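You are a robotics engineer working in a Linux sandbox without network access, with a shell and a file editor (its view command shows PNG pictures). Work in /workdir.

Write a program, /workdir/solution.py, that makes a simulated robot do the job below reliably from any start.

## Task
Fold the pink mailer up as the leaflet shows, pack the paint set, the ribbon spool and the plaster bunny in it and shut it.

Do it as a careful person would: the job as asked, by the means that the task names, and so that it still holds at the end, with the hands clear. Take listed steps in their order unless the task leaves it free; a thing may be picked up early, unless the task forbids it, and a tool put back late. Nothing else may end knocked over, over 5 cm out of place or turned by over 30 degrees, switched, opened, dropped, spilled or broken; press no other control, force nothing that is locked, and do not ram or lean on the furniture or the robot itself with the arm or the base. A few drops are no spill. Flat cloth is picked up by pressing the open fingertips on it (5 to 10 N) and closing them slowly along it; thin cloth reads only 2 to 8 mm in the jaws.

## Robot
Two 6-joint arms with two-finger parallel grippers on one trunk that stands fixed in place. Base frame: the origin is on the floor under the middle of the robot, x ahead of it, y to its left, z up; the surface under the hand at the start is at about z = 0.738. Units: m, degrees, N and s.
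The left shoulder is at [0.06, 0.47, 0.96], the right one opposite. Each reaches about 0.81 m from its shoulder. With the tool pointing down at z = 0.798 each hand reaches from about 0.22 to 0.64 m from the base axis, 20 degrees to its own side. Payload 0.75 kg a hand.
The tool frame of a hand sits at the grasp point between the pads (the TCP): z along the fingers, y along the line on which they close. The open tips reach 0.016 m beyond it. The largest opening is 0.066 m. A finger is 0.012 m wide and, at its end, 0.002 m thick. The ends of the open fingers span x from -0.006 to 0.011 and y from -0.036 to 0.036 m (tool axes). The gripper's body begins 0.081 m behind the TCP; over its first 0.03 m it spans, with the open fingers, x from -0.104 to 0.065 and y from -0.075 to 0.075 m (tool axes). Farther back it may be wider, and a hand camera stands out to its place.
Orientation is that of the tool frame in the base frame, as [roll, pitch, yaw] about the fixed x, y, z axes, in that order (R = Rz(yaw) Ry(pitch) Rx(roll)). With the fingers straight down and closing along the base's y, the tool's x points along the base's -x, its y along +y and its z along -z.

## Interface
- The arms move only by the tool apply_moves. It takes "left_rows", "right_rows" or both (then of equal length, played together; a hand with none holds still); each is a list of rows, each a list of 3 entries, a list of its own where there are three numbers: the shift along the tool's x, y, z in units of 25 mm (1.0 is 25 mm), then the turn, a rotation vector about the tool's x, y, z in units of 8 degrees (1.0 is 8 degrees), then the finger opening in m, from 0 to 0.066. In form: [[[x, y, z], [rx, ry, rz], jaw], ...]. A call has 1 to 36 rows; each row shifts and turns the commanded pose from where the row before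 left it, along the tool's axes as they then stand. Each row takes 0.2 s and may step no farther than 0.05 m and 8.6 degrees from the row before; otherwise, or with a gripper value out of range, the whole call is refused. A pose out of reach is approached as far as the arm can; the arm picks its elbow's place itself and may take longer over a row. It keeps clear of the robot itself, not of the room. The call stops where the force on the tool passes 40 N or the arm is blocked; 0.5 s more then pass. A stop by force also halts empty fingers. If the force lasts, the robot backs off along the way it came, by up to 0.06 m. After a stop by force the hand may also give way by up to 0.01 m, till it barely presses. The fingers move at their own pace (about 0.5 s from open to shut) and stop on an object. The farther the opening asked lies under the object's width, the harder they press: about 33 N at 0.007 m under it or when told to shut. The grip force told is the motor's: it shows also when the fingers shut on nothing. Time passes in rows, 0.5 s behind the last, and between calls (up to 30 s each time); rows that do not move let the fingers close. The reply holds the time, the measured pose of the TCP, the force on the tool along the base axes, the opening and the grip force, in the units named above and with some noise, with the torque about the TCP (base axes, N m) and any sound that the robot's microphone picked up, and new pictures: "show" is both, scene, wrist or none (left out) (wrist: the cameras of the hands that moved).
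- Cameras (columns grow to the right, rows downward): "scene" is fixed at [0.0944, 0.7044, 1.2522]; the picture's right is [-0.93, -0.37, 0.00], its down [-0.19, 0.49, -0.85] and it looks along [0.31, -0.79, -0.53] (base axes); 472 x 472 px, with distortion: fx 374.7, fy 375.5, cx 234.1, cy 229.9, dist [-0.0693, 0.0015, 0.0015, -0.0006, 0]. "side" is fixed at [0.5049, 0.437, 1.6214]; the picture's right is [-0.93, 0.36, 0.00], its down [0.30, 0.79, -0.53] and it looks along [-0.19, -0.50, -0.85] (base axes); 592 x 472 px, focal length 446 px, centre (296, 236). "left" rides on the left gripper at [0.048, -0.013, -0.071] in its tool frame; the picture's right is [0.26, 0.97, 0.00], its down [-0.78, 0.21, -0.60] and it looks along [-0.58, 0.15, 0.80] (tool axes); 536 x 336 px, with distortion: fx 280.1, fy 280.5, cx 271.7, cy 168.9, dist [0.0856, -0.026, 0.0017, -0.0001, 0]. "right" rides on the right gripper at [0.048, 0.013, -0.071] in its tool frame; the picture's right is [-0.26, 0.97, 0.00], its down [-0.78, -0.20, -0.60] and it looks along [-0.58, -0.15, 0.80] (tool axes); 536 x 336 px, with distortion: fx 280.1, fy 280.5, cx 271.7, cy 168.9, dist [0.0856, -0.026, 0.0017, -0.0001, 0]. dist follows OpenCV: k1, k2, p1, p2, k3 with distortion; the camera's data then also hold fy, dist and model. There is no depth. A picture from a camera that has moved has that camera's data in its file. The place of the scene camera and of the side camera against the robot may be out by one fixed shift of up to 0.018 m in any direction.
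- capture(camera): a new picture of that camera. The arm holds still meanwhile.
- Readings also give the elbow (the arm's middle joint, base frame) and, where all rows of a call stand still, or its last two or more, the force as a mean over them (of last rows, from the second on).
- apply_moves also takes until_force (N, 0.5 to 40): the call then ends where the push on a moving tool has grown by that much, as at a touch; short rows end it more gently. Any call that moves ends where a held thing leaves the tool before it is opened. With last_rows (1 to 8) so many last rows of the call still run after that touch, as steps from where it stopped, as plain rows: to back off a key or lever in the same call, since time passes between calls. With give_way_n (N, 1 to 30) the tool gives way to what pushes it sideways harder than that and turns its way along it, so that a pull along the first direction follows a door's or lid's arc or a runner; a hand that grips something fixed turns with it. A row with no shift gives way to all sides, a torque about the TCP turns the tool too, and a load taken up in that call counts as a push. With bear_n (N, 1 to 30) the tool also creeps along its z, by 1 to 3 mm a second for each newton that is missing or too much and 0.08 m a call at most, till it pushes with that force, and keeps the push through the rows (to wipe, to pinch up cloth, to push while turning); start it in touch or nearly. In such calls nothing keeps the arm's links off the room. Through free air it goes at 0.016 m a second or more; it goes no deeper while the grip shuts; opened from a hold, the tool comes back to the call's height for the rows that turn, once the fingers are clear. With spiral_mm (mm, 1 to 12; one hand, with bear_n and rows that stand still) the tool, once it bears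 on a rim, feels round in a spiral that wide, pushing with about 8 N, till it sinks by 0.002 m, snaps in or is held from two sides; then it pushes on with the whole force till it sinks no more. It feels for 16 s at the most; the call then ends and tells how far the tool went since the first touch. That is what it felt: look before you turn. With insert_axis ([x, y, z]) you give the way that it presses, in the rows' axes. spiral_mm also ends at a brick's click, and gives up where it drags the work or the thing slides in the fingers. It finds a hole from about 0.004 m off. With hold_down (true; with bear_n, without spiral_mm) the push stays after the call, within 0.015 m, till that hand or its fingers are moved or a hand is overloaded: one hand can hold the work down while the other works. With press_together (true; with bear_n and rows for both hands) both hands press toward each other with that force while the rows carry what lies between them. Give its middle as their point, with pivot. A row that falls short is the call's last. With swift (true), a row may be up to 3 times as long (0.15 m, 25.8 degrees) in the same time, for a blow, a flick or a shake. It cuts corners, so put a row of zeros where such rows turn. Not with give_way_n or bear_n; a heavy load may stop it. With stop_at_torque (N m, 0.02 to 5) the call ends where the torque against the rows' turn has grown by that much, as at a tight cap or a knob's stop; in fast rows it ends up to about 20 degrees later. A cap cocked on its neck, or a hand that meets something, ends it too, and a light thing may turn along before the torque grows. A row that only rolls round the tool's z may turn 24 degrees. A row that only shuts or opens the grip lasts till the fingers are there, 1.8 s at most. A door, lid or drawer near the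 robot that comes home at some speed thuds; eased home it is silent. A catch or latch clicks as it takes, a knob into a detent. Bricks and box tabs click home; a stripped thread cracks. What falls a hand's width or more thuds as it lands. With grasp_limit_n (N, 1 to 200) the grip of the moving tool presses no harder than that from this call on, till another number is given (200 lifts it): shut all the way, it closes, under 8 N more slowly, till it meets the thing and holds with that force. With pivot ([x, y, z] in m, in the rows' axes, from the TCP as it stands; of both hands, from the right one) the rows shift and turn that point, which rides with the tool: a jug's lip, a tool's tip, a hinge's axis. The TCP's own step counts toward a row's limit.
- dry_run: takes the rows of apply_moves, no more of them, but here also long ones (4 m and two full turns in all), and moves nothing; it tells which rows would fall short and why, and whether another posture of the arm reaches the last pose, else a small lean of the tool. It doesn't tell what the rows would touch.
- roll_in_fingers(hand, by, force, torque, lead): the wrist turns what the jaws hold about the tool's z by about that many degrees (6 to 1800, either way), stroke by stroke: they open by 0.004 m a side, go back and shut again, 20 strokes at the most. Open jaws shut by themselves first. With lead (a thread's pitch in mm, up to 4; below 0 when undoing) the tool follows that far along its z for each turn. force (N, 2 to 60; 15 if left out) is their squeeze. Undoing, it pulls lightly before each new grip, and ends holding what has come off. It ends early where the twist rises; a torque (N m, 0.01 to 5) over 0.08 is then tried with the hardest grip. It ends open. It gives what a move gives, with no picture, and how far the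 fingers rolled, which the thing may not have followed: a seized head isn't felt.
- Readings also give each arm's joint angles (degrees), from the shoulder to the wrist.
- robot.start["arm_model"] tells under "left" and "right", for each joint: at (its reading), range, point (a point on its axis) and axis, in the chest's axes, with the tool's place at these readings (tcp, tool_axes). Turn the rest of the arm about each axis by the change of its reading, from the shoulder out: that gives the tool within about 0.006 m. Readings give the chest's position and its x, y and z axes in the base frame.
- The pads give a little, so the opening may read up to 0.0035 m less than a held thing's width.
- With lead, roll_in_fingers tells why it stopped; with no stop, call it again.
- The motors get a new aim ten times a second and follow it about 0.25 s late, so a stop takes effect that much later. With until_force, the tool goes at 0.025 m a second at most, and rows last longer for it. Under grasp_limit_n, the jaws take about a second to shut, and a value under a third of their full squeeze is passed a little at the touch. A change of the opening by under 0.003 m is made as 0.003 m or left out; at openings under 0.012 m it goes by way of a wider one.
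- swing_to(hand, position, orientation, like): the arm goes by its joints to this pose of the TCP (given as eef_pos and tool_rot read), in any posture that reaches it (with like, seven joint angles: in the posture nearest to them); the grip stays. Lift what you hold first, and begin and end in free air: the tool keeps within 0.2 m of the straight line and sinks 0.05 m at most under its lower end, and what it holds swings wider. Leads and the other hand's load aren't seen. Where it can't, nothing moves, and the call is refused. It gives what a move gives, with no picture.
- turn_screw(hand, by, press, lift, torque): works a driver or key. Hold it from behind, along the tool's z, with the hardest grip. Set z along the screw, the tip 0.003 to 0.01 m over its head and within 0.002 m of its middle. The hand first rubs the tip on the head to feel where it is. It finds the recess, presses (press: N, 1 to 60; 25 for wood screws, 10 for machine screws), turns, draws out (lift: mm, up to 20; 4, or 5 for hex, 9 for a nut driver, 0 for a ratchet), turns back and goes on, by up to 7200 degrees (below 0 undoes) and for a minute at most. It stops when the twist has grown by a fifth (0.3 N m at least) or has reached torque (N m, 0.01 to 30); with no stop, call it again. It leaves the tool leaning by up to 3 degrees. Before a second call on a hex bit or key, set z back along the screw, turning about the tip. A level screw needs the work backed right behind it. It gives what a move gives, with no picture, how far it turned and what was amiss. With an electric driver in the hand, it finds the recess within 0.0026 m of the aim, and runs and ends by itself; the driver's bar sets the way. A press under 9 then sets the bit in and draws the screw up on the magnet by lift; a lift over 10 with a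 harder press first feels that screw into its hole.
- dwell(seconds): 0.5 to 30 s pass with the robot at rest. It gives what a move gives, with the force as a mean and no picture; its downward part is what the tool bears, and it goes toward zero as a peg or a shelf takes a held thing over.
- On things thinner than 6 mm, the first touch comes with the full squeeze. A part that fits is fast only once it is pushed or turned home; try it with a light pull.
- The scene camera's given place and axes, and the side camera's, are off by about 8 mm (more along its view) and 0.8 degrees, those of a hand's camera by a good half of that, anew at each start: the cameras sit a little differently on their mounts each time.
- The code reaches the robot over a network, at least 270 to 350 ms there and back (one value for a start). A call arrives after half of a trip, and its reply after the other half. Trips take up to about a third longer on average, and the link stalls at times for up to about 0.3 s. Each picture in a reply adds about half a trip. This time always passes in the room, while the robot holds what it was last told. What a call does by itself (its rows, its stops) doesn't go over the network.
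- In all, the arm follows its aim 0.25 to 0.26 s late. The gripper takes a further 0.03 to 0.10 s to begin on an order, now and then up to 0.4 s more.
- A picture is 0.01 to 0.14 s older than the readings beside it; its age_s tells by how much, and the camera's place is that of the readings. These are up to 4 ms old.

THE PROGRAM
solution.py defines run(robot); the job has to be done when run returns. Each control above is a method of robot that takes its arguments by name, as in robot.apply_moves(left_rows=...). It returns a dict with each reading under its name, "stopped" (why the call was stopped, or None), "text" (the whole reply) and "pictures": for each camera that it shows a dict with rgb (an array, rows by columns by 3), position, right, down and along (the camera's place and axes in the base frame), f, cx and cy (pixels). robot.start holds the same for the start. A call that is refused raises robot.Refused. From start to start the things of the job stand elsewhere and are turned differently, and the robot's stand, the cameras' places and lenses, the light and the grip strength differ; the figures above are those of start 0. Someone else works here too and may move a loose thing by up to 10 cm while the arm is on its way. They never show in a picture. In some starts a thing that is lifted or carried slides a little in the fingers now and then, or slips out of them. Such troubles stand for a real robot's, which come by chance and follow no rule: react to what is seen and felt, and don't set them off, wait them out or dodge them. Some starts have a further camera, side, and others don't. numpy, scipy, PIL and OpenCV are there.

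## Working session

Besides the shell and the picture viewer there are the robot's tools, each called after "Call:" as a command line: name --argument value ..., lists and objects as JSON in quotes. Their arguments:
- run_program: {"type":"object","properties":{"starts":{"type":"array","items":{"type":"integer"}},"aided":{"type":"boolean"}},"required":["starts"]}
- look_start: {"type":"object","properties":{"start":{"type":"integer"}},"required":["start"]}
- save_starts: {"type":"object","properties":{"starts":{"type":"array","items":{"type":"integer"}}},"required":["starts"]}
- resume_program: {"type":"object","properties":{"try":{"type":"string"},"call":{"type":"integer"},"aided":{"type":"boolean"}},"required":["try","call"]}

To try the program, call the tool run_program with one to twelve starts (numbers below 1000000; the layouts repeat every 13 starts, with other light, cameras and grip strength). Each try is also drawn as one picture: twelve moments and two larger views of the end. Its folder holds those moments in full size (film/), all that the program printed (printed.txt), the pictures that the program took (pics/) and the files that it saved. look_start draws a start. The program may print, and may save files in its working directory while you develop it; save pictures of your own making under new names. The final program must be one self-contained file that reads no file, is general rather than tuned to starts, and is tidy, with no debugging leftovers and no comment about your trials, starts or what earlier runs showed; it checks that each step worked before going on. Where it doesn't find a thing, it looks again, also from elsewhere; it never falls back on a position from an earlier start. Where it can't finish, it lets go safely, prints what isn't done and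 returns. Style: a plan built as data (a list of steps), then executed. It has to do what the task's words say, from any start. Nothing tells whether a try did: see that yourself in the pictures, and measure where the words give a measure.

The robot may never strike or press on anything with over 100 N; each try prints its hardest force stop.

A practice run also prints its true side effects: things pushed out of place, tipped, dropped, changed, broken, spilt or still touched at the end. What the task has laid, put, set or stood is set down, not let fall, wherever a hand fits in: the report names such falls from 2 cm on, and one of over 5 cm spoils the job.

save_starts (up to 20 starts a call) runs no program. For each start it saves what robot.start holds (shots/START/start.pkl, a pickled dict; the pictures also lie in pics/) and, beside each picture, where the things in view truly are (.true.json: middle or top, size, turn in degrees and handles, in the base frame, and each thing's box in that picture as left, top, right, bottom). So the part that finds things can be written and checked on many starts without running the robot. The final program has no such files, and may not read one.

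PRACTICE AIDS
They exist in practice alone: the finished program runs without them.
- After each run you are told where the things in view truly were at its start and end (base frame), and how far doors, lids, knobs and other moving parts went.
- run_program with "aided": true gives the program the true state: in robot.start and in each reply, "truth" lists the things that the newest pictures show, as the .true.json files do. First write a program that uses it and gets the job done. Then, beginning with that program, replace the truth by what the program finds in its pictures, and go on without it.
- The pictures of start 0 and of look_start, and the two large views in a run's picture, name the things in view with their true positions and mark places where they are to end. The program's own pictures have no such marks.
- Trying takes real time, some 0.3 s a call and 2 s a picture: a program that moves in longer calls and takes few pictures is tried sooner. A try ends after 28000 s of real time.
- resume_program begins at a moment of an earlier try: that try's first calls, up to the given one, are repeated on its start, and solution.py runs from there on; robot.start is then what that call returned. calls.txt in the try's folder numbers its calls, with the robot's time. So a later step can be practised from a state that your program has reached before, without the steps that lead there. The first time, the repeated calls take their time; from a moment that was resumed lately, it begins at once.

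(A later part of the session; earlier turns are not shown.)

```bash
cd /workdir && ls && wc -l src/* && cat src/74_packing*
```

```text
dev
mk
odd
out
outs
pics
runs
shots
solution.py
src
start0
tmp
  153 src/10_geometry.py
   87 src/20_pictures.py
   71 src/30_mailer.py
  184 src/40_calibration.py
   42 src/41_clearance.py
  124 src/42_tracking.py
  100 src/43_things.py
  258 src/50_motion.py
   43 src/55_survey.py
  212 src/60_bench.py
  233 src/70_folding.py
  114 src/72_lid.py
  253 src/74_packing.py
  135 src/78_job.py
   12 src/90_run.py
 2021 total


# ---------------------------------------------------------------- packing

PACKER, PACKING_PLACE = "right", (338, 20, 21)
LEANS = (0, 8, -8, 16, -16, 24, -24, 34, -34, 46, -46)
LOOKOUTS = ((380, -400), (560, -380), (580, -130), (400, -150), (330, 60))
HANDY_PLACE = (430, -220)
LEAST_BACKING, GOOD_BACKING = 0.28, 0.62


def look_at(job, target, away):
    """A picture of the target from as steeply above it as the packing hand can get."""
    rig, obstacles = job.rig, job.obstacles()
    twists = yaw_of(rig.aim(PACKER)) + 60 * job.attempt + np.array([0, 40, -40, 80, -80, 130, -130, 180])
    for lean, twist in product((20, 4, -12, -28), twists):
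        tip = view_pose(PACKER, target, away, lean, twist)
        if ease(job, tip, OPEN, obstacles) > 20:
            rig.travel(PACKER, tip, OPEN, obstacles)
            return rig.look(PACKER)
    raise Trouble("the hand's camera cannot be brought over that place")


def ease(job, tip, jaw, obstacles):
    """The room that the packing hand has at a pose; none if the arm would be at full stretch."""
    joints = job.rig.calibration.joints_for(PACKER, tip)
    return job.rig.room({PACKER: Aim(tip, jaw)}, obstacles) if leeway(joints) > 1 and joints[2] > 28 else -np.inf


def apart(first, second):
    return np.linalg.norm((first - second)[:2, 3])


def matches(job, sighting, thing, places, others):
    """Poses about these places in which the pictures show the thing and none of the others, the best first."""
    finds, others = [], [*others, *(job.frame @ where for where in job.packed.values())]
    for place in places:
        where, backing = sighting.fit(thing, place, job.floor(place), 14)
        if np.linalg.norm(where[:2, 3] - place) < 45 and all(apart(where, other) > 25 for other in others):
            finds.append((backing, where))
            if backing > GOOD_BACKING:
                break
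    return [where for backing, where in sorted(finds, key=lambda find: -find[0]) if backing > LEAST_BACKING]


def spot(job, picture, target):
    """Notes where a close picture shows unpacked things about the target pose; tells which it shows."""
    sighting, seen = Sighting([picture], job.table), {}
    for thing in (thing for thing in THINGS if thing not in job.packed):
        places = [job.loose[thing][:2, 3]] if thing in job.loose else []
        places += [place for place in sighting.likely_places(thing) if np.linalg.norm(place - target[:2, 3]) < 160]
        for where in matches(job, sighting, thing, places, seen.values())[:1]:
            seen[thing] = where
    job.loose.update(seen)
    return seen


def find_things(job):
    """Looks over the table from one place after another, and closely at what may be a missing thing."""
    def missing():
        return [thing for thing in THINGS if thing not in job.loose and thing not in job.packed]

    pictures = [job.rig.look(name) for name in job.rig.fixed_cameras]
    for number, place in enumerate(LOOKOUTS):
        pictures.append(look_at(job, (*place, job.table), 330))
        if number < 2:
            continue
        sighting = Sighting(pictures, job.table)
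        for thing in (thing for thing in THINGS if thing in missing()):
            for where in matches(job, sighting, thing, sighting.likely_places(thing, 5), job.loose.values()):
                with suppress(Trouble):
                    if thing in spot(job, look_at(job, where[:3, 3], 250), where):
                        break
        if not missing():
            return
    raise Trouble(f"the {missing()[0].name} is not to be seen")


def examine(job, thing):
    """Takes a close look at the thing; if it is not about where it was, it is sought anew."""
    for _ in range(2):
        if thing not in job.loose:
            find_things(job)
        where = job.loose[thing]
        if thing in spot(job, look_at(job, where[:3, 3], 200), where):
            return
        del job.loose[thing]
    raise Trouble(f"the {thing.name} is not where it seemed to be")


@dataclass
class Transfer:
    """The hand's poses for taking a thing of that width and for setting it down."""
    take: np.ndarray
    put: np.ndarray
    width: float

    @property
    def jaw(self):
        return min(OPEN, self.width + 26)


def plan_transfer(job, thing, goal, slack):
    """The roomiest way to take a thing across its narrow side, give or take the slack, and to set it
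    down at the goal with that side along the goal's y; None if the arm cannot do that."""
    def pads(place, lean, twist):
        return hand_pose(place + height * Z, twist, lean, twist) @ pose(8 * Z)

    @lru_cache(None)
    def setting(lean, flip):
        put = goal @ pads(np.zeros(3), lean, flip)
        return put, min(ease(job, shifted(put, lift * Z), narrowest + 6, obstacles) for lift in (0, 45, 95))

    where, obstacles = job.loose[thing], job.obstacles(but=thing)
    points = carry(where, thing.points)
    foot, height = np.r_[where[:2, 3], points[:, 2].min()], min(16, 0.62 * np.ptp(points[:, 2]))
    spans = {twist: (points - foot) @ toward(twist + 90) for twist in yaw_of(where) + np.arange(0, 360, 15)}
    narrowest, best = min(map(np.ptp, spans.values())), (-np.inf, None)
    for (twist, span), lean, flip in product(spans.items(), LEANS, (0, 180)):
        put, put_room = setting(lean, flip)
        score = 2 * min(put_room, 4) - 0.2 * abs(lean) - 2 * np.ptp(span)
        if np.ptp(span) > min(narrowest + slack, OPEN - 10) or put_room < -3 or score + 10 < best[0]:
            continue
        plan = Transfer(pads(foot + toward(twist + 90) * (span.max() + span.min()) / 2, lean, twist), put, np.ptp(span))
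        room = min(ease(job, tip, plan.jaw, obstacles) for tip in (plan.take, shifted(plan.take, 70 * Z)))
        if room > 2:
            first, last = (job.rig.calibration.joints_for(PACKER, tip) for tip in (plan.take, put))
            best = max(best, (score + min(room, 10) - 0.02 * np.abs(last - first).max(), plan), key=lambda pair: pair[0])
    return best[1]


def lower(rig, goal):
    """Steers down to the goal in short steps until something bears the hand; tells how far above it that is."""
    lags = []
    while True:
        off = (rig.tip(PACKER) - goal)[:3, 3]
        if off[2] < 1:
            return off[2]
        if len(lags) > 3 and lags[-1] > np.median(lags[-7:-1]) + 5:
            rig.move({PACKER: [Aim(rig.tip(PACKER))]})
            return off[2]
        step = (*np.clip(-0.4 * off[:2], -1, 1), -np.clip(off[2], 2, 7))
        rig.move({PACKER: [Aim(shifted(rig.aim(PACKER), step))]}, speed=40)
        lags.append((rig.tip(PACKER) - rig.aim(PACKER))[2, 3])


def take(job, thing, plan):
    """Picks the thing up, making sure on the way down that it still lies as it did."""
    def check_place(tolerance):
        if thing not in spot(job, rig.look(PACKER), where) or apart(job.loose[thing], where) > tolerance:
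            raise Trouble(f"the {thing.name} is no longer where it was")

    rig, where = job.rig, job.loose[thing]
    rig.travel(PACKER, shifted(plan.take, 70 * Z), plan.jaw, job.obstacles())
    check_place(10)
    tip = shifted(plan.take, (job.loose[thing] - where)[:3, 3] * (0.6, 0.6, 0))
    if ease(job, tip, plan.jaw, job.obstacles(but=thing)) < -2:
        raise Trouble(f"something has come too near the {thing.name}")
    if lower(rig, tip) > 5:
        raise Trouble(f"the fingers met something on their way down to the {thing.name}")
    check_place(15)
    rig.move({PACKER: [Aim(rig.aim(PACKER), 0)]}, rest=6, grasp_limit_n=GENTLE_GRIP)
    if abs(rig.gap(PACKER) - plan.width) > 12:
        raise Trouble(f"the fingers missed the {thing.name}")
    rig.arms[PACKER].load = Solid([carry(inverse(plan.take) @ where, part) for part in thing.parts])
    del job.loose[thing]
    rig.move({PACKER: [Aim(shifted(tip, 25 * Z))]}, speed=50)


def put(job, tip, lift):
    """Sets down what the hand carries, from that far above the pose."""
    rig = job.rig
    rig.travel(PACKER, shifted(tip, lift * Z), 0, job.obstacles())
    if rig.gap(PACKER) < 10:
        raise Trouble("the thing has slipped out of the fingers")
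    if lower(rig, shifted(tip, -2 * Z)) > 16:
        rig.move({PACKER: [Aim(shifted(tip, lift * Z))]}, speed=50)
        raise Trouble("something is in the way of setting it down")
    tip = rig.aim(PACKER)
    rig.arms[PACKER].load = None
    rig.move({PACKER: [Aim(tip, rig.gap(PACKER) + 8)]}, rest=3, grasp_limit_n=FULL_GRIP)
    rig.move({PACKER: [Aim(shifted(tip, 85 * Z))]}, speed=50)


def transfer(job, thing, plan, lift):
    """Carries the thing as planned, or else back; tells where it has been set down."""
    where = job.loose[thing]
    take(job, thing, plan)
    try:
        put(job, plan.put, lift)
    except Trouble:
        if job.rig.arms[PACKER].load and job.rig.gap(PACKER) > 10:
            put(job, plan.take, 25)
        raise
    return plan.put @ inverse(plan.take) @ where


def free_places(job, thing):
    """Clear places on the tray and on the table between it and where the flat mailer lay, the handiest first."""
    blank = carry(job.rig.calibration.blank, np.insert(OUTLINE, 2, 0, axis=1))[:, :2]
    sides = ConvexHull(np.vstack([blank, job.tray])).equations
    grid = WORK_AREA[::10, ::10].reshape(-1, 2)
    bare = ((grid @ sides[:, :2].T + sides[:, 2]).max(1) < -15) & (cdist(grid, job.tray).min(1) > 100)
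    places = np.vstack([job.tray, grid[bare]])
    clear = cdist(places, np.vstack([job.obstacles(but=thing), job.loose[thing][:3, 3]])[:, :2]).min(1) > 55
    return sorted(places[clear], key=lambda place: np.linalg.norm(place - HANDY_PLACE))


def set_aside(job, thing):
    """Sets a thing down at a clear place, turned so that it is easy to take; tells whether there was a way."""
    for place in free_places(job, thing)[:6]:
        bearing = np.degrees(np.arctan2(*(place - SHOULDER[PACKER][:2])[::-1]))
        plan = plan_transfer(job, thing, level_pose(*place, job.floor(place), bearing), 24)
        if plan:
            job.loose[thing] = transfer(job, thing, plan, 25)
            return True
    return False


def stow(job, thing):
    """Puts a thing in its berth. If the hand cannot take it as needed, a close neighbour or the thing
    itself is set aside first."""
    for _ in range(4):
        examine(job, thing)
        plan = plan_transfer(job, thing, job.frame @ level_pose(*thing.berth[:2], CARD, thing.berth[2]), 1)
        if plan:
            job.packed[thing] = inverse(job.frame) @ transfer(job, thing, plan, 95)
            return
        close = [other for other in job.loose if other is not thing and apart(job.loose[other], job.loose[thing]) < 66]
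        if not any(set_aside(job, other) for other in (*close, thing)):
            break
    raise Trouble(f"the hand cannot get at the {thing.name}")


def check_contents(job):
    """Looks into the mailer: all that has been put in must lie clear of where the lid's flap and wings go."""
    sighting = Sighting([look_at(job, job.frame[:3, 3], 290)], job.table)
    for thing, where in list(job.packed.items()):
        seen, backing = sighting.fit(thing, (job.frame @ where)[:2, 3], job.table + CARD, 8)
        job.packed[thing] = inverse(job.frame) @ seen
        u, v, _ = carry(job.packed[thing], thing.points).T
        if backing < LEAST_BACKING or u.min() < -52 or u.max() > 62 or np.abs(v).max() > 81:
            del job.packed[thing]
            raise Trouble(f"the {thing.name} does not lie well in the mailer")


def pack(job, last):
    """Puts that thing in, and before it any earlier one that has not stayed in its place."""
    bring(job, PACKING_PLACE, 14)
    for thing in THINGS[:THINGS.index(last) + 1]:
        if thing not in job.packed:
            stow(job, thing)
    check_contents(job)
```

```bash
cd /workdir && cat src/43_things* src/78_job* src/90_run*
```

```text
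# ---------------------------------------------------------------- finding the things to be packed

TRAY_FLOOR = 5.0
CELL = 4.0
WORK_AREA = np.stack(np.meshgrid(np.arange(190, 800, CELL), np.arange(-600, 300, CELL), indexing="ij"), -1)


def ball(middle, radii):
    return middle + radii * unit([way for way in product(range(-2, 3), repeat=3) if np.abs(way).max() == 2])


def drum(radius, low, high):
    return np.array([(radius * cos(angle), radius * sin(angle), z) for angle in range(0, 360, 15) for z in (low, high)])


@dataclass(eq=False)
class Thing:
    """A thing's convex parts about its centre of mass, its tints (the telling one first),
    the ways in which it can lie (the usual one first) and its place (u, v, yaw) in the mailer."""
    name: str
    parts: list
    tints: tuple
    rolls: tuple
    berth: tuple

    def __post_init__(self):
        self.points = Solid(self.parts).points

    def lying(self, x, y, base, yaw, roll):
        axes = turn(yaw * Z) @ turn(roll * X)
        return pose((x, y, base - (self.points @ axes[2]).min()), axes)


THINGS = (
    Thing("paint set", [np.array(list(product((-40, 40), (-15, 15), (-11, 11))), float)], ("teal", "white"), (0, 90), (3, -43, 0)),
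    Thing("ribbon spool", [drum(24, -10, 10)], ("yellow", "white"), (0, 90), (-4, 45, 90)),
    Thing("plaster bunny", [ball((5, 1, -7), (20, 17, 16)), ball((-14, 0, 10), (14, 13, 13)), ball((3, 2, 26), (9, 7, 10))],
          ("white",), (0, 90, -90), (19, 0, 0)))


def tints(picture, table):
    """How white, teal and yellow each pixel is against the colour of the table, from 0 to 1."""
    steps = np.diff(np.log(picture.smooth + 8), axis=2)
    pixels = picture.project(np.insert(WORK_AREA, 2, table, axis=2))
    columns, rows = pixels[picture.shows(pixels)].astype(int).T
    bare = steps[rows, columns][~(picture.dark | picture.pink)[rows, columns]]
    warmer = bare[bare.sum(1) <= np.percentile(bare.sum(1), 75)] if len(bare) else steps.reshape(-1, 2)
    green, blue = np.moveaxis(steps - np.median(warmer, 0), 2, 0)
    teal = np.clip((green - 0.27) / 0.12, 0, 1) * np.clip((steps[..., 0] - 0.15) / 0.1, 0, 1)
    plain = (1 - teal) * ~(picture.dark | picture.pink)
    return {"teal": teal, "white": plain * np.clip((green + blue - 0.12) / 0.12, 0, 1),
            "yellow": plain * np.clip(np.minimum(2 * green - 0.12, -0.12) - blue, 0, 0.12) / 0.12}


class Sighting:
    """What some pictures say about the things."""

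    def __init__(self, pictures, table):
        self.pictures, self.table = pictures, table
        self.tints = [tints(picture, table) for picture in pictures]

    def likely_places(self, thing, count=3):
        """Where spots of the thing's tints stand out from their surroundings; steep views count most."""
        grid = np.insert(WORK_AREA, 2, self.table + TRAY_FLOOR + 0.6 * np.ptp(thing.points[:, 2]), axis=2)
        votes, voters = 0, 0.2
        for picture, tint in zip(self.pictures, self.tints):
            pixels, weight = picture.project(grid), unit(picture.camera[:3, 3] - grid)[..., 2] ** 3

            def blurred(image, width):
                return ndimage.gaussian_filter(picture.shows(pixels) * sample(image, pixels), width / CELL)

            own = sum(tint[name] for name in thing.tints)
            spot = (blurred(own, 11) - 2 * blurred(own, 40)) * np.minimum(1, 8 * blurred(tint[thing.tints[0]], 14))
            votes += weight * np.maximum(spot - 3 * blurred(sum(tint.values()) - own, 14), -0.1)
            voters += weight * blurred(np.maximum(~picture.hidden, tint["teal"]), 11)
        score = votes / voters
        peaks = (score == ndimage.maximum_filter(score, int(80 / CELL))) & (score > 0.03)
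        return WORK_AREA[peaks][np.argsort(-score[peaks])][:count]

    def fit(self, thing, place, floor, reach):
        """The thing's pose about that place, lying at that height, and how well the pictures bear it out, 1 at best."""
        def backing(where, images, growth=1.0):
            parts = [carry(where, growth * part) for part in thing.parts]
            return sum(support(*pair, parts) for pair in zip(self.pictures, images))

        def best(roll, yaw):
            def lying(values):
                return thing.lying(*values[:2], floor, values[2], roll)

            where = lying(search(lambda values: backing(lying(values), evidences), (*place, yaw), (reach, reach, 50), 12, 30))
            return backing(where, evidences) * (0.93 if roll else 1), where

        shown = [np.maximum(~picture.dark, tint["teal"]).astype(np.float32) for picture, tint in zip(self.pictures, self.tints)]
        owns = [sum(tint[name] for name in thing.tints).astype(np.float32) for tint in self.tints]
        evidences = [1.5 * own - 0.5 * clear for own, clear in zip(owns, shown)]
        where = max((best(roll, yaw) for roll in thing.rolls for yaw in (0, 120, 240)), key=lambda find: find[0])[1]
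        spill = backing(where, owns, 1.4) - backing(where, owns)
        return where, (backing(where, evidences) - spill) / (max(backing(where, shown), 1000) + 200)


# ---------------------------------------------------------------- the job

SURE, SETTLED, NEW, UNKNOWN = 1.0, 4.0, 8.0, 35.0
TRIES = 5


class Job:
    """What is known of the work: where the mailer and the things are and how far each crease is folded."""

    def __init__(self, robot):
        self.rig = Rig(robot)
        self.hands = {name: Hand(self, name) for name in HANDS}
        self.left, self.right = self.hands.values()
        self.frame, self.attempt = None, 0
        self.folds, self.doubts = dict.fromkeys(CREASES, 0.0), dict.fromkeys(CREASES, SURE)
        self.handled = set()
        self.loose, self.packed, self.tray = {}, {}, None

    @property
    def table(self):
        return self.frame[2, 3]

    def floor(self, place):
        """The height of what a thing lies on at that place: the mailer, the tray or the table."""
        if np.all(np.abs(carry(inverse(self.frame), np.r_[place, 0])[:2]) < (59, 85)):
            return self.table + CARD
        return self.table + TRAY_FLOOR * (self.tray is None or cdist([place], self.tray).min() < 55)

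    def card(self):
        return carry(self.frame, card_points(self.folds))

    def obstacles(self, but=None):
        return np.vstack([self.card()] + [carry(where, thing.points) for thing, where in self.loose.items() if thing is not but])

    def stands_at(self, place, tolerance):
        shift, spin = distance(self.frame, level_pose(*place[:2], self.table, place[2]))
        return max(shift, 2.2 * spin) < tolerance

    def expect(self, folds, doubt=NEW):
        """Notes the angles at which these creases should come to rest."""
        self.folds.update(folds)
        self.doubts.update(dict.fromkeys(folds, doubt))
        self.handled.update(folds)

    def locate(self):
        """Finds the mailer and its folds in new pictures; tells how far it is from where it was thought to be."""
        pictures = [self.rig.look(name) for name in (*self.rig.fixed_cameras, *HANDS)]
        finds = []
        for reach, x, y in ((12, 0, 0), (50, 0, 0), (40, 70, 0), (40, -70, 0), (40, 0, 70), (40, 0, -70)):
            finds.append(track(pictures, shifted(self.frame, (x, y, 0)), self.folds, reach, self.doubts))
            if finds[-1][1] > 0.7:
                break
        shape, confirmed = max(finds, key=lambda find: find[1])
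        if confirmed < 0.5:
            raise Trouble("the mailer does not look as it should")
        for name, doubt in self.doubts.items():
            if doubt > SURE:
                self.folds[name], self.doubts[name] = shape.folds[name], SETTLED
        shift, spin = distance(self.frame, shape.frame)
        self.frame = shape.frame
        return max(shift, 2.2 * spin)

    def stand_back(self):
        for hand in self.hands.values():
            hand.park()
        self.locate()

    def recover(self):
        """Frees both hands, whatever they were at, and looks at the mailer afresh."""
        for action, hand in product((Hand.loosen, Hand.draw_back), self.hands.values()):
            action(hand)
        self.doubts.update(dict.fromkeys(self.handled, UNKNOWN))
        self.stand_back()


def survey(job):
    calibrate(job.rig)
    job.frame = job.rig.calibration.blank


def find_tray(job):
    """Finds the things; their first places mark the tray that they lie on."""
    find_things(job)
    job.tray = np.array([where[:2, 3] for where in job.loose.values()])


@dataclass
class Step:
    """One step of the job, and the range in which it has to leave each of some creases."""
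    what: str
    action: callable
    args: tuple = ()
    result: dict = field(default_factory=dict)

    def check(self, job):
        for name, (low, high) in self.result.items():
            if not low <= job.folds[name] <= high:
                raise Trouble(f"the {name} is folded by {job.folds[name]:.0f} degrees")


PLAN = [
    Step("find the flat mailer", survey),
    Step("find the things", find_tray),
    Step("lift the back wall", lift_back_wall, (), {"back wall": (30, 100)}),
    Step("stand the back wall up", crease_back_wall, (), {"back wall": (68, 100)}),
    Step("stand the front wall up", raise_front_wall, (), {"front wall": (76, 102)}),
    *(Step(f"fold the {side} {end} ear in", fold_ear, (side, end), {f"{side} {end} ear": (70, 110)})
      for side, end in product(HANDS, ("back", "front"))),
    Step("raise the right wall", raise_side_wall, ("right",), {"right outer wall": (18, 100)}),
    Step("roll the right wall in and lock it", roll_side_wall, ("right",), {"right outer wall": (82, 98)}),
    Step("raise the left wall", raise_side_wall, ("left",), {"left outer wall": (18, 100)}),
    Step("roll the left wall in and lock it", roll_side_wall, ("left",), {"left outer wall": (82, 98)}),
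    Step("fold the tuck flap", fold_flap, (), {"tuck flap": (66, 100)}),
    *(Step(f"fold the lid's {side} wing", fold_wing, (side,), {f"{side} lid wing": (79, 100)}) for side in HANDS),
    *(Step(f"pack the {thing.name}", pack, (thing,)) for thing in THINGS),
    Step("raise the lid", raise_lid, (), {"lid": (-6, 30)}),
    Step("shut the lid", shut_lid, (), {"lid": (84, 115)})]


def perform(job, step):
    """Does a step and checks it, trying again if it goes wrong; tells whether it got done."""
    job.handled.clear()
    for job.attempt in range(TRIES):
        try:
            if job.attempt and job.frame is not None:
                job.recover()
            step.action(job, *step.args)
            job.stand_back()
            step.check(job)
            return True
        except (Trouble, job.rig.robot.Refused) as trouble:
            print(f"Trying to {step.what}: {trouble}.")
    return False


def run(robot):
    job = Job(robot)
    for number, step in enumerate(PLAN):
        if not perform(job, step):
            with suppress(Trouble, robot.Refused):
                if job.frame is not None:
                    job.recover()
            print("Not done: " + "; ".join(left.what for left in PLAN[number:]) + ".")
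            return
    print("The mailer is folded, packed and shut.")
```

```bash
cd /workdir && cat src/50_motion* src/60_bench*
```

```text
# ---------------------------------------------------------------- moving the arms

OPEN = 66.0
GENTLE_GRIP, FULL_GRIP = 13, 200
ROW_TIME, MOST_ROWS = 0.2, 36
LENS, SIGHT = np.array([45, -13, -87.0]), unit([-0.45, 0.11, 0.88])
TURNING_PLACE = np.array([420, 280, 930.0])
STIFFNESS = np.array([43, 265, 227, 80, 37, 10.4])
USUAL_LEAD = np.array([[-0.27, -1.75, -1.0, -0.2, -0.1, -0.35], [0.25, -0.45, 0.05, 0.25, 0.22, 0.45]])


def hand_pose(place, heading=0.0, lean=0.0, twist=0.0):
    """Fingers that lean from straight down so as to point toward the heading.

    The twist is the bearing of the hand's camera from the fingers before they lean.
    """
    down = turn(twist * Z) @ np.diag([1.0, -1, -1])
    return pose(place, turn(lean * np.array([sin(heading), -cos(heading), 0])) @ down)


def backed(tip, by):
    return tip @ pose(-by * Z)


def view_pose(hand, target, away, lean, twist):
    """A hand whose camera shows the target from that far away, just past the fingertips."""
    place = (LENS + away * SIGHT) * (1, SIDE[hand], 1)
    return hand_pose(target, twist, lean, twist) @ pose(-place)


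def mirrored(hand, frame):
    """A pose of the left hand as it is, or its mirror image for the right hand."""
    flip = np.diag([1, SIDE[hand], 1, 1])
    return flip @ frame @ flip


def give(hand, joints, push):
    """By how much the soft joints yield when the fingertips push with this force."""
    if not np.any(push):
        return np.zeros(6)
    levers = np.array([forward(hand, joints + 0.01 * one)[:3, 3] for one in np.eye(6)]) - forward(hand, joints)[:3, 3]
    return np.degrees(levers / 1000 / np.radians(0.01) @ push / STIFFNESS)


@dataclass(eq=False)
class Aim:
    """Where the fingertips are to be, how far open (None: as they are) and how they are to push."""
    pose: np.ndarray
    jaw: float = None
    push: np.ndarray = field(default_factory=lambda: np.zeros(3))

    def toward(self, goal, count):
        jaws = np.linspace(self.jaw, self.jaw if goal.jaw is None else goal.jaw, count + 1)[1:]
        pushes = np.linspace(self.push, goal.push, count + 1)[1:]
        return [Aim(*parts) for parts in zip(between(self.pose, goal.pose, count), jaws, pushes)]


class Arm:
    """One arm's commands. Each joint is led by as much as its friction holds it back."""

    def __init__(self, hand, reading):
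        self.hand = hand
        self.jaw, self.load = OPEN, None
        self.restart(reading)
        self.lead = USUAL_LEAD.copy()

    def led(self):
        rising = (1 + self.sense) / 2
        lead = (1 - rising) * self.lead[0] + rising * self.lead[1]
        return forward(self.hand, self.aim + lead + give(self.hand, self.aim, self.push))

    def lead_to(self, joints, aim):
        self.sense = np.clip(self.sense + (joints - self.aim) / 0.04, -1, 1)
        self.lead = USUAL_LEAD + (self.lead - USUAL_LEAD) * np.exp(-np.abs(joints - self.aim).max() / 60)
        self.aim, self.push = joints, aim.push
        return self.led(), aim.jaw

    def row(self, command, jaw):
        step = TIP_FROM_TCP @ inverse(self.command) @ command @ inverse(TIP_FROM_TCP)
        self.command, self.jaw = command, jaw
        return [(step[:3, 3] / 25).tolist(), (turn_vector(step[:3, :3]) / 8).tolist(), float(np.clip(jaw, 0, OPEN)) / 1000]

    def restart(self, reading):
        """After a stop the robot goes on from about where the arm has got to."""
        self.aim, self.command = read_joints(reading, self.hand), read_pose(reading, self.hand)
        self.sense, self.push, self.exact = np.zeros(6), np.zeros(3), False

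    def learn(self, joints):
        """Adjusts the leads by how far the joints came to rest from their aim, in free air."""
        short = np.clip(self.aim - joints, -0.6, 0.6)
        self.lead[0] += 0.7 * short * (self.sense == -1)
        self.lead[1] += 0.7 * short * (self.sense == 1)


class Rig:
    """The robot, moved by true poses of its fingertips."""

    def __init__(self, robot):
        self.robot, self.reading = robot, robot.start
        self.calibration = Calibration()
        self.arms = {hand: Arm(hand, robot.start) for hand in HANDS}
        self.fixed_cameras = [name for name in ("scene", "side") if name in robot.start["pictures"]]
        self.clicks = 0

    def tip(self, hand):
        return self.calibration.true_pose(hand, read_joints(self.reading, hand))

    def aim(self, hand):
        return self.calibration.true_pose(hand, self.arms[hand].aim)

    def gap(self, hand):
        return 1000 * self.reading[hand + "_finger_gap"]

    def leeway(self, hand, tip):
        return leeway(self.calibration.joints_for(hand, tip))

    def look(self, name):
        picture = Picture(name, self.robot.capture(camera=name)["pictures"][name], self.reading)
        picture.camera = self.calibration.camera(picture)
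        return picture

    def anchor(self, hand):
        """Makes the robot's own command known exactly; the hand must be in free air."""
        arm = self.arms[hand]
        tcp = arm.command @ inverse(TIP_FROM_TCP)
        self.reading = self.robot.swing_to(
            hand=hand, position=(tcp[:3, 3] / 1000).tolist(), like=self.reading[hand + "_joint angles"],
            orientation=Rotation.from_matrix(tcp[:3, :3]).as_euler("xyz", degrees=True).tolist())
        arm.exact = True

    def send(self, commands, rest=0, **options):
        """Plays equally long lists of commands and openings for one hand or both.

        The robot stops whenever card slides off the fingers; unless something is carried, it is sent on.
        """
        arms = [self.arms[hand] for hand in commands]
        stages = list(zip(*commands.values()))
        stages += stages[-1:] * rest
        while stages:
            rows, begun = [[] for _ in arms], []
            for index, stage in enumerate(stages):
                steps = [distance(arm.command, command) for arm, (command, _) in zip(arms, stage)]
                count = int(np.ceil(max(1, *(max(shift / 45, spin / 8.4) for shift, spin in steps))))
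                if begun and len(begun) + count > MOST_ROWS:
                    break
                begun += [index] * count
                for arm, own, (command, jaw) in zip(arms, rows, stage):
                    own += [arm.row(part, jaw) for part in between(arm.command, command, count)]
            self.reading = self.robot.apply_moves(**{arm.hand + "_rows": own for arm, own in zip(arms, rows)}, **options)
            self.clicks += self.reading["text"].count("click")
            stopped, done = self.reading["stopped"], begun[-1] + 1
            if stopped and "left the tool" in stopped and not any(arm.load for arm in arms):
                row = re.search(r"row (\d+)", stopped)
                done = begun[min(int(row[1]), len(begun)) - 1 if row else -1]
                idle = {hand: [(arm.command, arm.jaw)] for hand, arm in self.arms.items() if hand not in commands}
                for arm in self.arms.values():
                    arm.command, arm.exact = read_pose(self.reading, arm.hand), False
                self.send(idle)
            elif stopped or "out of reach" in self.reading["text"]:
                for arm in self.arms.values() if stopped else arms:
                    arm.restart(self.reading)
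                raise Trouble(stopped or "an arm fell short of its aim")
            stages = stages[done:]

    def room(self, aims, obstacles=None):
        """How far the hands at these aims keep from the robot and the obstacles."""
        tips = {hand: aims[hand].pose if hand in aims else self.tip(hand) for hand in HANDS}
        gaps = {hand: aims[hand].jaw if hand in aims and not self.arms[hand].load else self.gap(hand) for hand in HANDS}
        room = [hands_apart(tips, gaps)]
        for hand, aim in aims.items():
            joints = self.calibration.joints_for(hand, aim.pose)
            if leeway(joints) < 0:
                return -np.inf
            commanded = forward(hand, joints + give(hand, joints, aim.push))
            room += [off_platform(tip, gaps[hand]) for tip in (aim.pose, commanded)]
            if obstacles is not None:
                solids = filter(None, (hand_solid(round(gaps[hand])), self.arms[hand].load))
                room += [solid.away(carry(inverse(aim.pose), obstacles)).min() for solid in solids]
        return min(room)

    def vet(self, ways):
        """Refuses ways that an arm cannot go, or on which a hand would meet the robot."""
        room = [self.room(dict(zip(ways, stage))) for stage in zip(*ways.values())]
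        if not min(room) > min(3, room[0] - 3):
            raise Trouble("an arm cannot follow its path")

    def move(self, paths, speed=120.0, rest=0, **options):
        """Takes the hands through their lists of aims, in step with each other."""
        ways = {hand: [Aim(self.aim(hand), self.arms[hand].jaw, self.arms[hand].push)] for hand in paths}
        for stage in zip(*paths.values()):
            count = 1
            for hand, goal in zip(paths, stage):
                last = ways[hand][-1]
                shift, spin = distance(last.pose, goal.pose)
                strain = np.abs(give(hand, self.arms[hand].aim, goal.push - last.push)).max()
                count = max(count, int(np.ceil(max(shift / (speed * ROW_TIME), spin / 7, strain))))
            for hand, goal in zip(paths, stage):
                ways[hand] += ways[hand][-1].toward(goal, count)
        ways = {hand: way[1:] for hand, way in ways.items()}
        self.vet(ways)
        self.send({hand: [self.arms[hand].lead_to(self.calibration.joints_for(hand, aim.pose), aim) for aim in way]
                   for hand, way in ways.items()}, rest, **options)

    def leg(self, hand, start, end):
        """Aims along a straight line or, for a wide turn, as the joints would swing but without dipping."""
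        first, last = (self.calibration.joints_for(hand, aim.pose) for aim in (start, end))
        if first is None or last is None:
            return [end]
        count = 1 + int(max(np.abs(last - first).max() / 7, distance(start.pose, end.pose)[0] / 20))
        aims = start.toward(end, count)
        if np.abs(last - first).max() > 60:
            for aim, joints in zip(aims, np.linspace(first, last, count + 1)[1:]):
                swung = self.calibration.true_pose(hand, joints)
                aim.pose = shifted(swung, (aim.pose - swung)[2, 3] * Z)
        return aims

    def travel(self, hand, goal, jaw, obstacles):
        """Takes a hand to the goal by the shortest of a few ways round that keeps clear."""
        start, end = Aim(self.aim(hand), max(self.arms[hand].jaw, self.gap(hand))), Aim(goal, jaw)

        def exits(aim):
            tip = aim.pose
            places = [tip, *(shifted(tip, by * Z) for by in (30, 80, 160)), *(backed(tip, by) for by in (40, 110))]
            places += [shifted(place, (-30, 110 * SIDE[hand], 0)) for place in places[:4]]
            return [Aim(place, aim.jaw) for place in places]

        def length(corners):
            return np.linalg.norm(np.diff([aim.pose[:3, 3] for aim in corners], axis=0), axis=1).sum()

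        def wanted(aim):
            return min(14, *(room - 2 + 0.1 * distance(aim.pose, near.pose)[0] for near, room in tight))

        @lru_cache(None)
        def clear(first, last, slack):
            return all(self.room({hand: aim}, obstacles) > wanted(aim) - slack for aim in self.leg(hand, first, last)[::-1])

        tight = [(aim, self.room({hand: aim}, obstacles)) for aim in (start, end)]
        aside = [Aim(pose(TURNING_PLACE * (1, SIDE[hand], 1), aim.pose[:3, :3]), aim.jaw) for aim in (start, end)]
        ways = [(start, out, *detour, back, end) for out, detour, back in product(exits(start), ([], aside), exits(end))]
        for slack, way in product((0, 8), sorted(ways, key=length)):
            pairs = list(zip(way, way[1:]))
            if all(clear(*pair, slack) for pair in pairs[-1:] + pairs):
                leaving, *rest = (self.leg(hand, *pair) for pair in pairs)
                return self.move({hand: sum(rest, [Aim(aim.pose) for aim in leaving])}, speed=200)
        raise Trouble(f"the {hand} hand finds no clear way")

    def settle(self, hand, tolerance=1.5, tries=3):
        """Brings a hand that is in free air onto its aim."""
        arm = self.arms[hand]
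        for attempt in range(tries + 1):
            joints = read_joints(self.reading, hand)
            arm.learn(joints)
            if distance(self.tip(hand), self.aim(hand))[0] <= tolerance or attempt == tries:
                return
            off = np.abs(arm.aim - joints) > 0.12
            arm.sense[off] = np.sign(arm.aim - joints)[off]
            self.send({hand: [(arm.led(), arm.jaw)]}, rest=1)


# ---------------------------------------------------------------- working on the mailer

PARK = hand_pose((370, 280, 975), -90, 8, 90)
HOOK_LEAN, HOOK_JAW, HOOK_FORCE = 7, 54, 6
HOLDING_FORCE, TABLE_FRICTION = 20, 0.3


def toward(heading, rise=0):
    return np.array([cos(heading) * cos(rise), sin(heading) * cos(rise), sin(rise)])


def pad_pose(place, heading, lean, twist, gap):
    """A hand whose rear finger, seen along the heading, ends at this place."""
    tip = hand_pose(place, heading, lean, twist)
    return tip @ pose((0, np.sign(tip[:3, 1] @ toward(heading)) * gap / 2, 0))


def grasp(panel, place, bearing, camera, folds):
    """A hand that pinches a panel at that place of the flat blank, reaching in from that bearing,
    with its camera to the left (1) or the right (-1) of the bearing."""
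    across, along = toward(bearing + 90 * camera), -toward(bearing)
    flat = pose((*place, CARD / 2), np.column_stack([across, np.cross(along, across), along]))
    return panel_frames(folds)[panel] @ flat


def lowest(tip, gap):
    return carry(tip, list(product((-5, 5), (-gap / 2 - 1.5, gap / 2 + 1.5), [0])))[:, 2].min()


class Hand:
    """One hand, moved in the mailer's frame. The right hand sees that frame mirrored, so that
    v is positive on each hand's own side and one stroke serves for both."""

    def __init__(self, job, name):
        self.job, self.rig, self.name = job, job.rig, name
        self.flip = np.array([1, SIDE[name], 1])

    @property
    def other(self):
        return self.job.hands[OTHER[self.name]]

    @property
    def tip(self):
        return mirrored(self.name, inverse(self.job.frame) @ self.rig.tip(self.name))

    @property
    def aim(self):
        return mirrored(self.name, inverse(self.job.frame) @ self.rig.aim(self.name))

    @property
    def gap(self):
        return self.rig.gap(self.name)

    def in_room(self, aim):
        aim = aim if isinstance(aim, Aim) else Aim(aim)
        frame = self.job.frame
        return Aim(frame @ mirrored(self.name, aim.pose), aim.jaw, frame[:3, :3] @ (self.flip * aim.push))

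    def follow(self, *aims, speed=60, rest=0, **options):
        """Goes through the aims; if the other hand holds the card down, it bears against the pushes."""
        paths = {self.name: [self.in_room(aim) for aim in aims]}
        holder = self.other.name
        held = self.rig.arms[holder].push
        if held[2] < -10 and (any(aim.push[:2].any() for aim in paths[self.name]) or held[:2].any()):
            paths[holder] = [Aim(self.rig.aim(holder), push=np.r_[-0.6 * aim.push[:2], held[2]])
                             for aim in paths[self.name]]
        self.rig.move(paths, speed, rest, **options)

    def travel(self, goal, jaw=OPEN):
        self.rig.travel(self.name, self.in_room(goal).pose, jaw, self.job.obstacles())

    def approach(self, goal, jaw=OPEN):
        """Travels to a pose by the mailer, and follows the mailer if it is moved meanwhile."""
        for _ in range(3):
            self.travel(goal, jaw)
            if self.job.locate() < 5:
                return
        raise Trouble("the mailer does not stay where it is")

    def settle(self):
        self.rig.settle(self.name)

    def park(self):
        rig, place = self.rig, mirrored(self.name, PARK)
        if max(distance(rig.aim(self.name), place)) > 1:
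            rig.travel(self.name, place, OPEN, self.job.obstacles())
        if not rig.arms[self.name].exact:
            rig.anchor(self.name)

    def grip(self, jaw):
        self.follow(Aim(self.aim, jaw), rest=2)

    def pinch(self, what):
        self.grip(0)
        if not 1.0 < self.gap < 12:
            raise Trouble(f"the fingers missed {what}")

    def let_go(self, jaw=30, back=50):
        self.follow(self.tip)
        self.grip(jaw)
        self.follow(backed(self.aim, back), speed=100)

    def loosen(self):
        """Stops pushing and opens the fingers, wherever the hand is."""
        rig, tip = self.rig, self.rig.tip(self.name)
        rig.arms[self.name].load = None
        with suppress(Trouble, rig.robot.Refused):
            rig.move({self.name: [Aim(tip), Aim(tip, min(OPEN, self.gap + 14))]}, rest=2, grasp_limit_n=FULL_GRIP)

    def draw_back(self):
        """Leaves the work by the first of a few short ways that the arm can go."""
        rig, tip = self.rig, self.rig.tip(self.name)
        if tip[2, 3] - self.job.table < 225:
            for away in (backed(shifted(tip, 5 * Z), 50), shifted(tip, 50 * Z), backed(tip, 20)):
                with suppress(Trouble, rig.robot.Refused):
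                    return rig.move({self.name: [Aim(away)]}, 60)

    def hold_down(self, place, *stances):
        """Presses the card onto the table with the open fingertips, in the first stance that suits the arm."""
        def suits(tip):
            aim = self.in_room(Aim(tip, OPEN, -HOLDING_FORCE * Z))
            return min(7, self.rig.leeway(self.name, aim.pose), self.rig.room({self.name: aim}) - 5)

        tip = max((hand_pose((*place, 0), *stance) for stance in stances), key=suits)
        tip = shifted(tip, (CARD - lowest(tip, OPEN)) * Z)
        self.approach(shifted(tip, 18 * Z))
        self.follow(shifted(tip, 6 * Z), speed=40)
        self.settle()
        self.follow(tip, Aim(tip, push=-HOLDING_FORCE * Z), speed=20)
        if self.job.locate() > 15:
            raise Trouble("the mailer has moved from under the hand")

    def let_up(self):
        self.follow(self.tip, shifted(self.tip, 15 * Z), speed=100)

    def crease(self, direction):
        """Presses on that way until the fingertips are at their aim, and gives the crease time to set."""
        push = self.job.frame[:3, :3].T @ self.rig.arms[self.name].push * self.flip
        for _ in range(4):
            short = (self.aim - self.tip)[:3, 3] @ direction
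            push = push + np.clip(0.6 * short, 0, 3) * direction
            self.follow(Aim(self.aim, push=push), rest=6)
        if (self.aim - self.tip)[:3, 3] @ direction > 8:
            raise Trouble("the wall does not fold far enough")

    def slide_to(self, place):
        """Slides the mailer to that place (x, y, yaw) by what the fingers pinch."""
        job, goal = self.job, level_pose(*place[:2], self.job.table, place[2])
        down = -self.rig.arms[self.name].push[2]
        job.locate()
        for _ in range(3):
            if job.stands_at(place, 6):
                return
            held = self.tip
            aim = shifted(held, (self.aim - held)[2, 3] * Z)
            way = unit(((goal - job.frame) @ mirrored(self.name, held))[:3, 3])
            push = down * (TABLE_FRICTION * way - Z)
            start, end = (frame @ mirrored(self.name, aim) for frame in (job.frame, goal))
            self.rig.move({self.name: [Aim(start, push=push), Aim(end, push=push), Aim(end, push=-down * Z)]}, 80)
            reached = self.rig.tip(self.name) @ inverse(mirrored(self.name, held))
            job.frame = level_pose(*reached[:2, 3], job.table, yaw_of(reached))
            job.locate()
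        if not job.stands_at(place, 14):
            raise Trouble("the mailer does not slide into place")


@dataclass
class FlatPanel:
    """A panel that lies flat on a hand's side of the mailer, to be stood up by its outer edge."""
    hand: Hand
    u: float
    crease: float
    length: float

    def pad(self, angle, beyond=0.0, above=0.0, gap=HOOK_JAW, lean=HOOK_LEAN):
        """The hand with its outer fingertip at the edge of the panel when that is raised so far."""
        place = (self.u, self.crease + beyond, above) + self.length * toward(90, angle)
        return pad_pose(place, -90, lean, 180, gap)

    def hook(self):
        """Bears against the edge with one fingertip and lifts it by friction, so that it stays ajar."""
        def lifting(angles):
            return [Aim(self.pad(angle), push=-HOOK_FORCE * toward(90, max(angle - 8, 0.75 * angle)))
                    for angle in angles]

        hand = self.hand
        hand.travel(self.pad(0, 3.5, 25, OPEN))
        hand.follow(self.pad(0, 3.5, 7, OPEN), speed=50)
        hand.settle()
        for _ in range(6):
            height = lowest(hand.tip, OPEN)
            if height < 0.5:
                break
            hand.follow(shifted(hand.aim, -max(0.7, 0.8 * height) * Z), speed=20)
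        hand.follow(Aim(hand.aim, HOOK_JAW), rest=1)
        hand.follow(Aim(shifted(hand.aim, 2.5 * Y), push=-HOOK_FORCE * Y - 2 * Z))
        hand.follow(*lifting((0, 4)), speed=3)
        hand.follow(*lifting((8, 14, 20)), speed=10)
        hand.follow(*lifting((30, 40, 50)), speed=25, rest=5)
        hand.follow(self.pad(50), self.pad(50, 25), self.pad(22, 9, 13), self.pad(22, 9, -16))

    def sweep_up(self, start, under, force):
        """Swings the panel upright with its edge on the outer finger's pad, and pinches it from above."""
        def upright(depth):
            return hand_pose((self.u, self.crease, self.length - depth), twist=180)

        self.hand.follow(*[Aim(self.pad(angle, 0, -under, lean=lean), push=-push * toward(90, angle / 2))
                           for angle, lean, push in np.linspace((start, HOOK_LEAN, force), (64, 0, 1), 5)],
                         Aim(upright(20), 14), upright(30), speed=40)
        self.hand.pinch("the raised panel")
```

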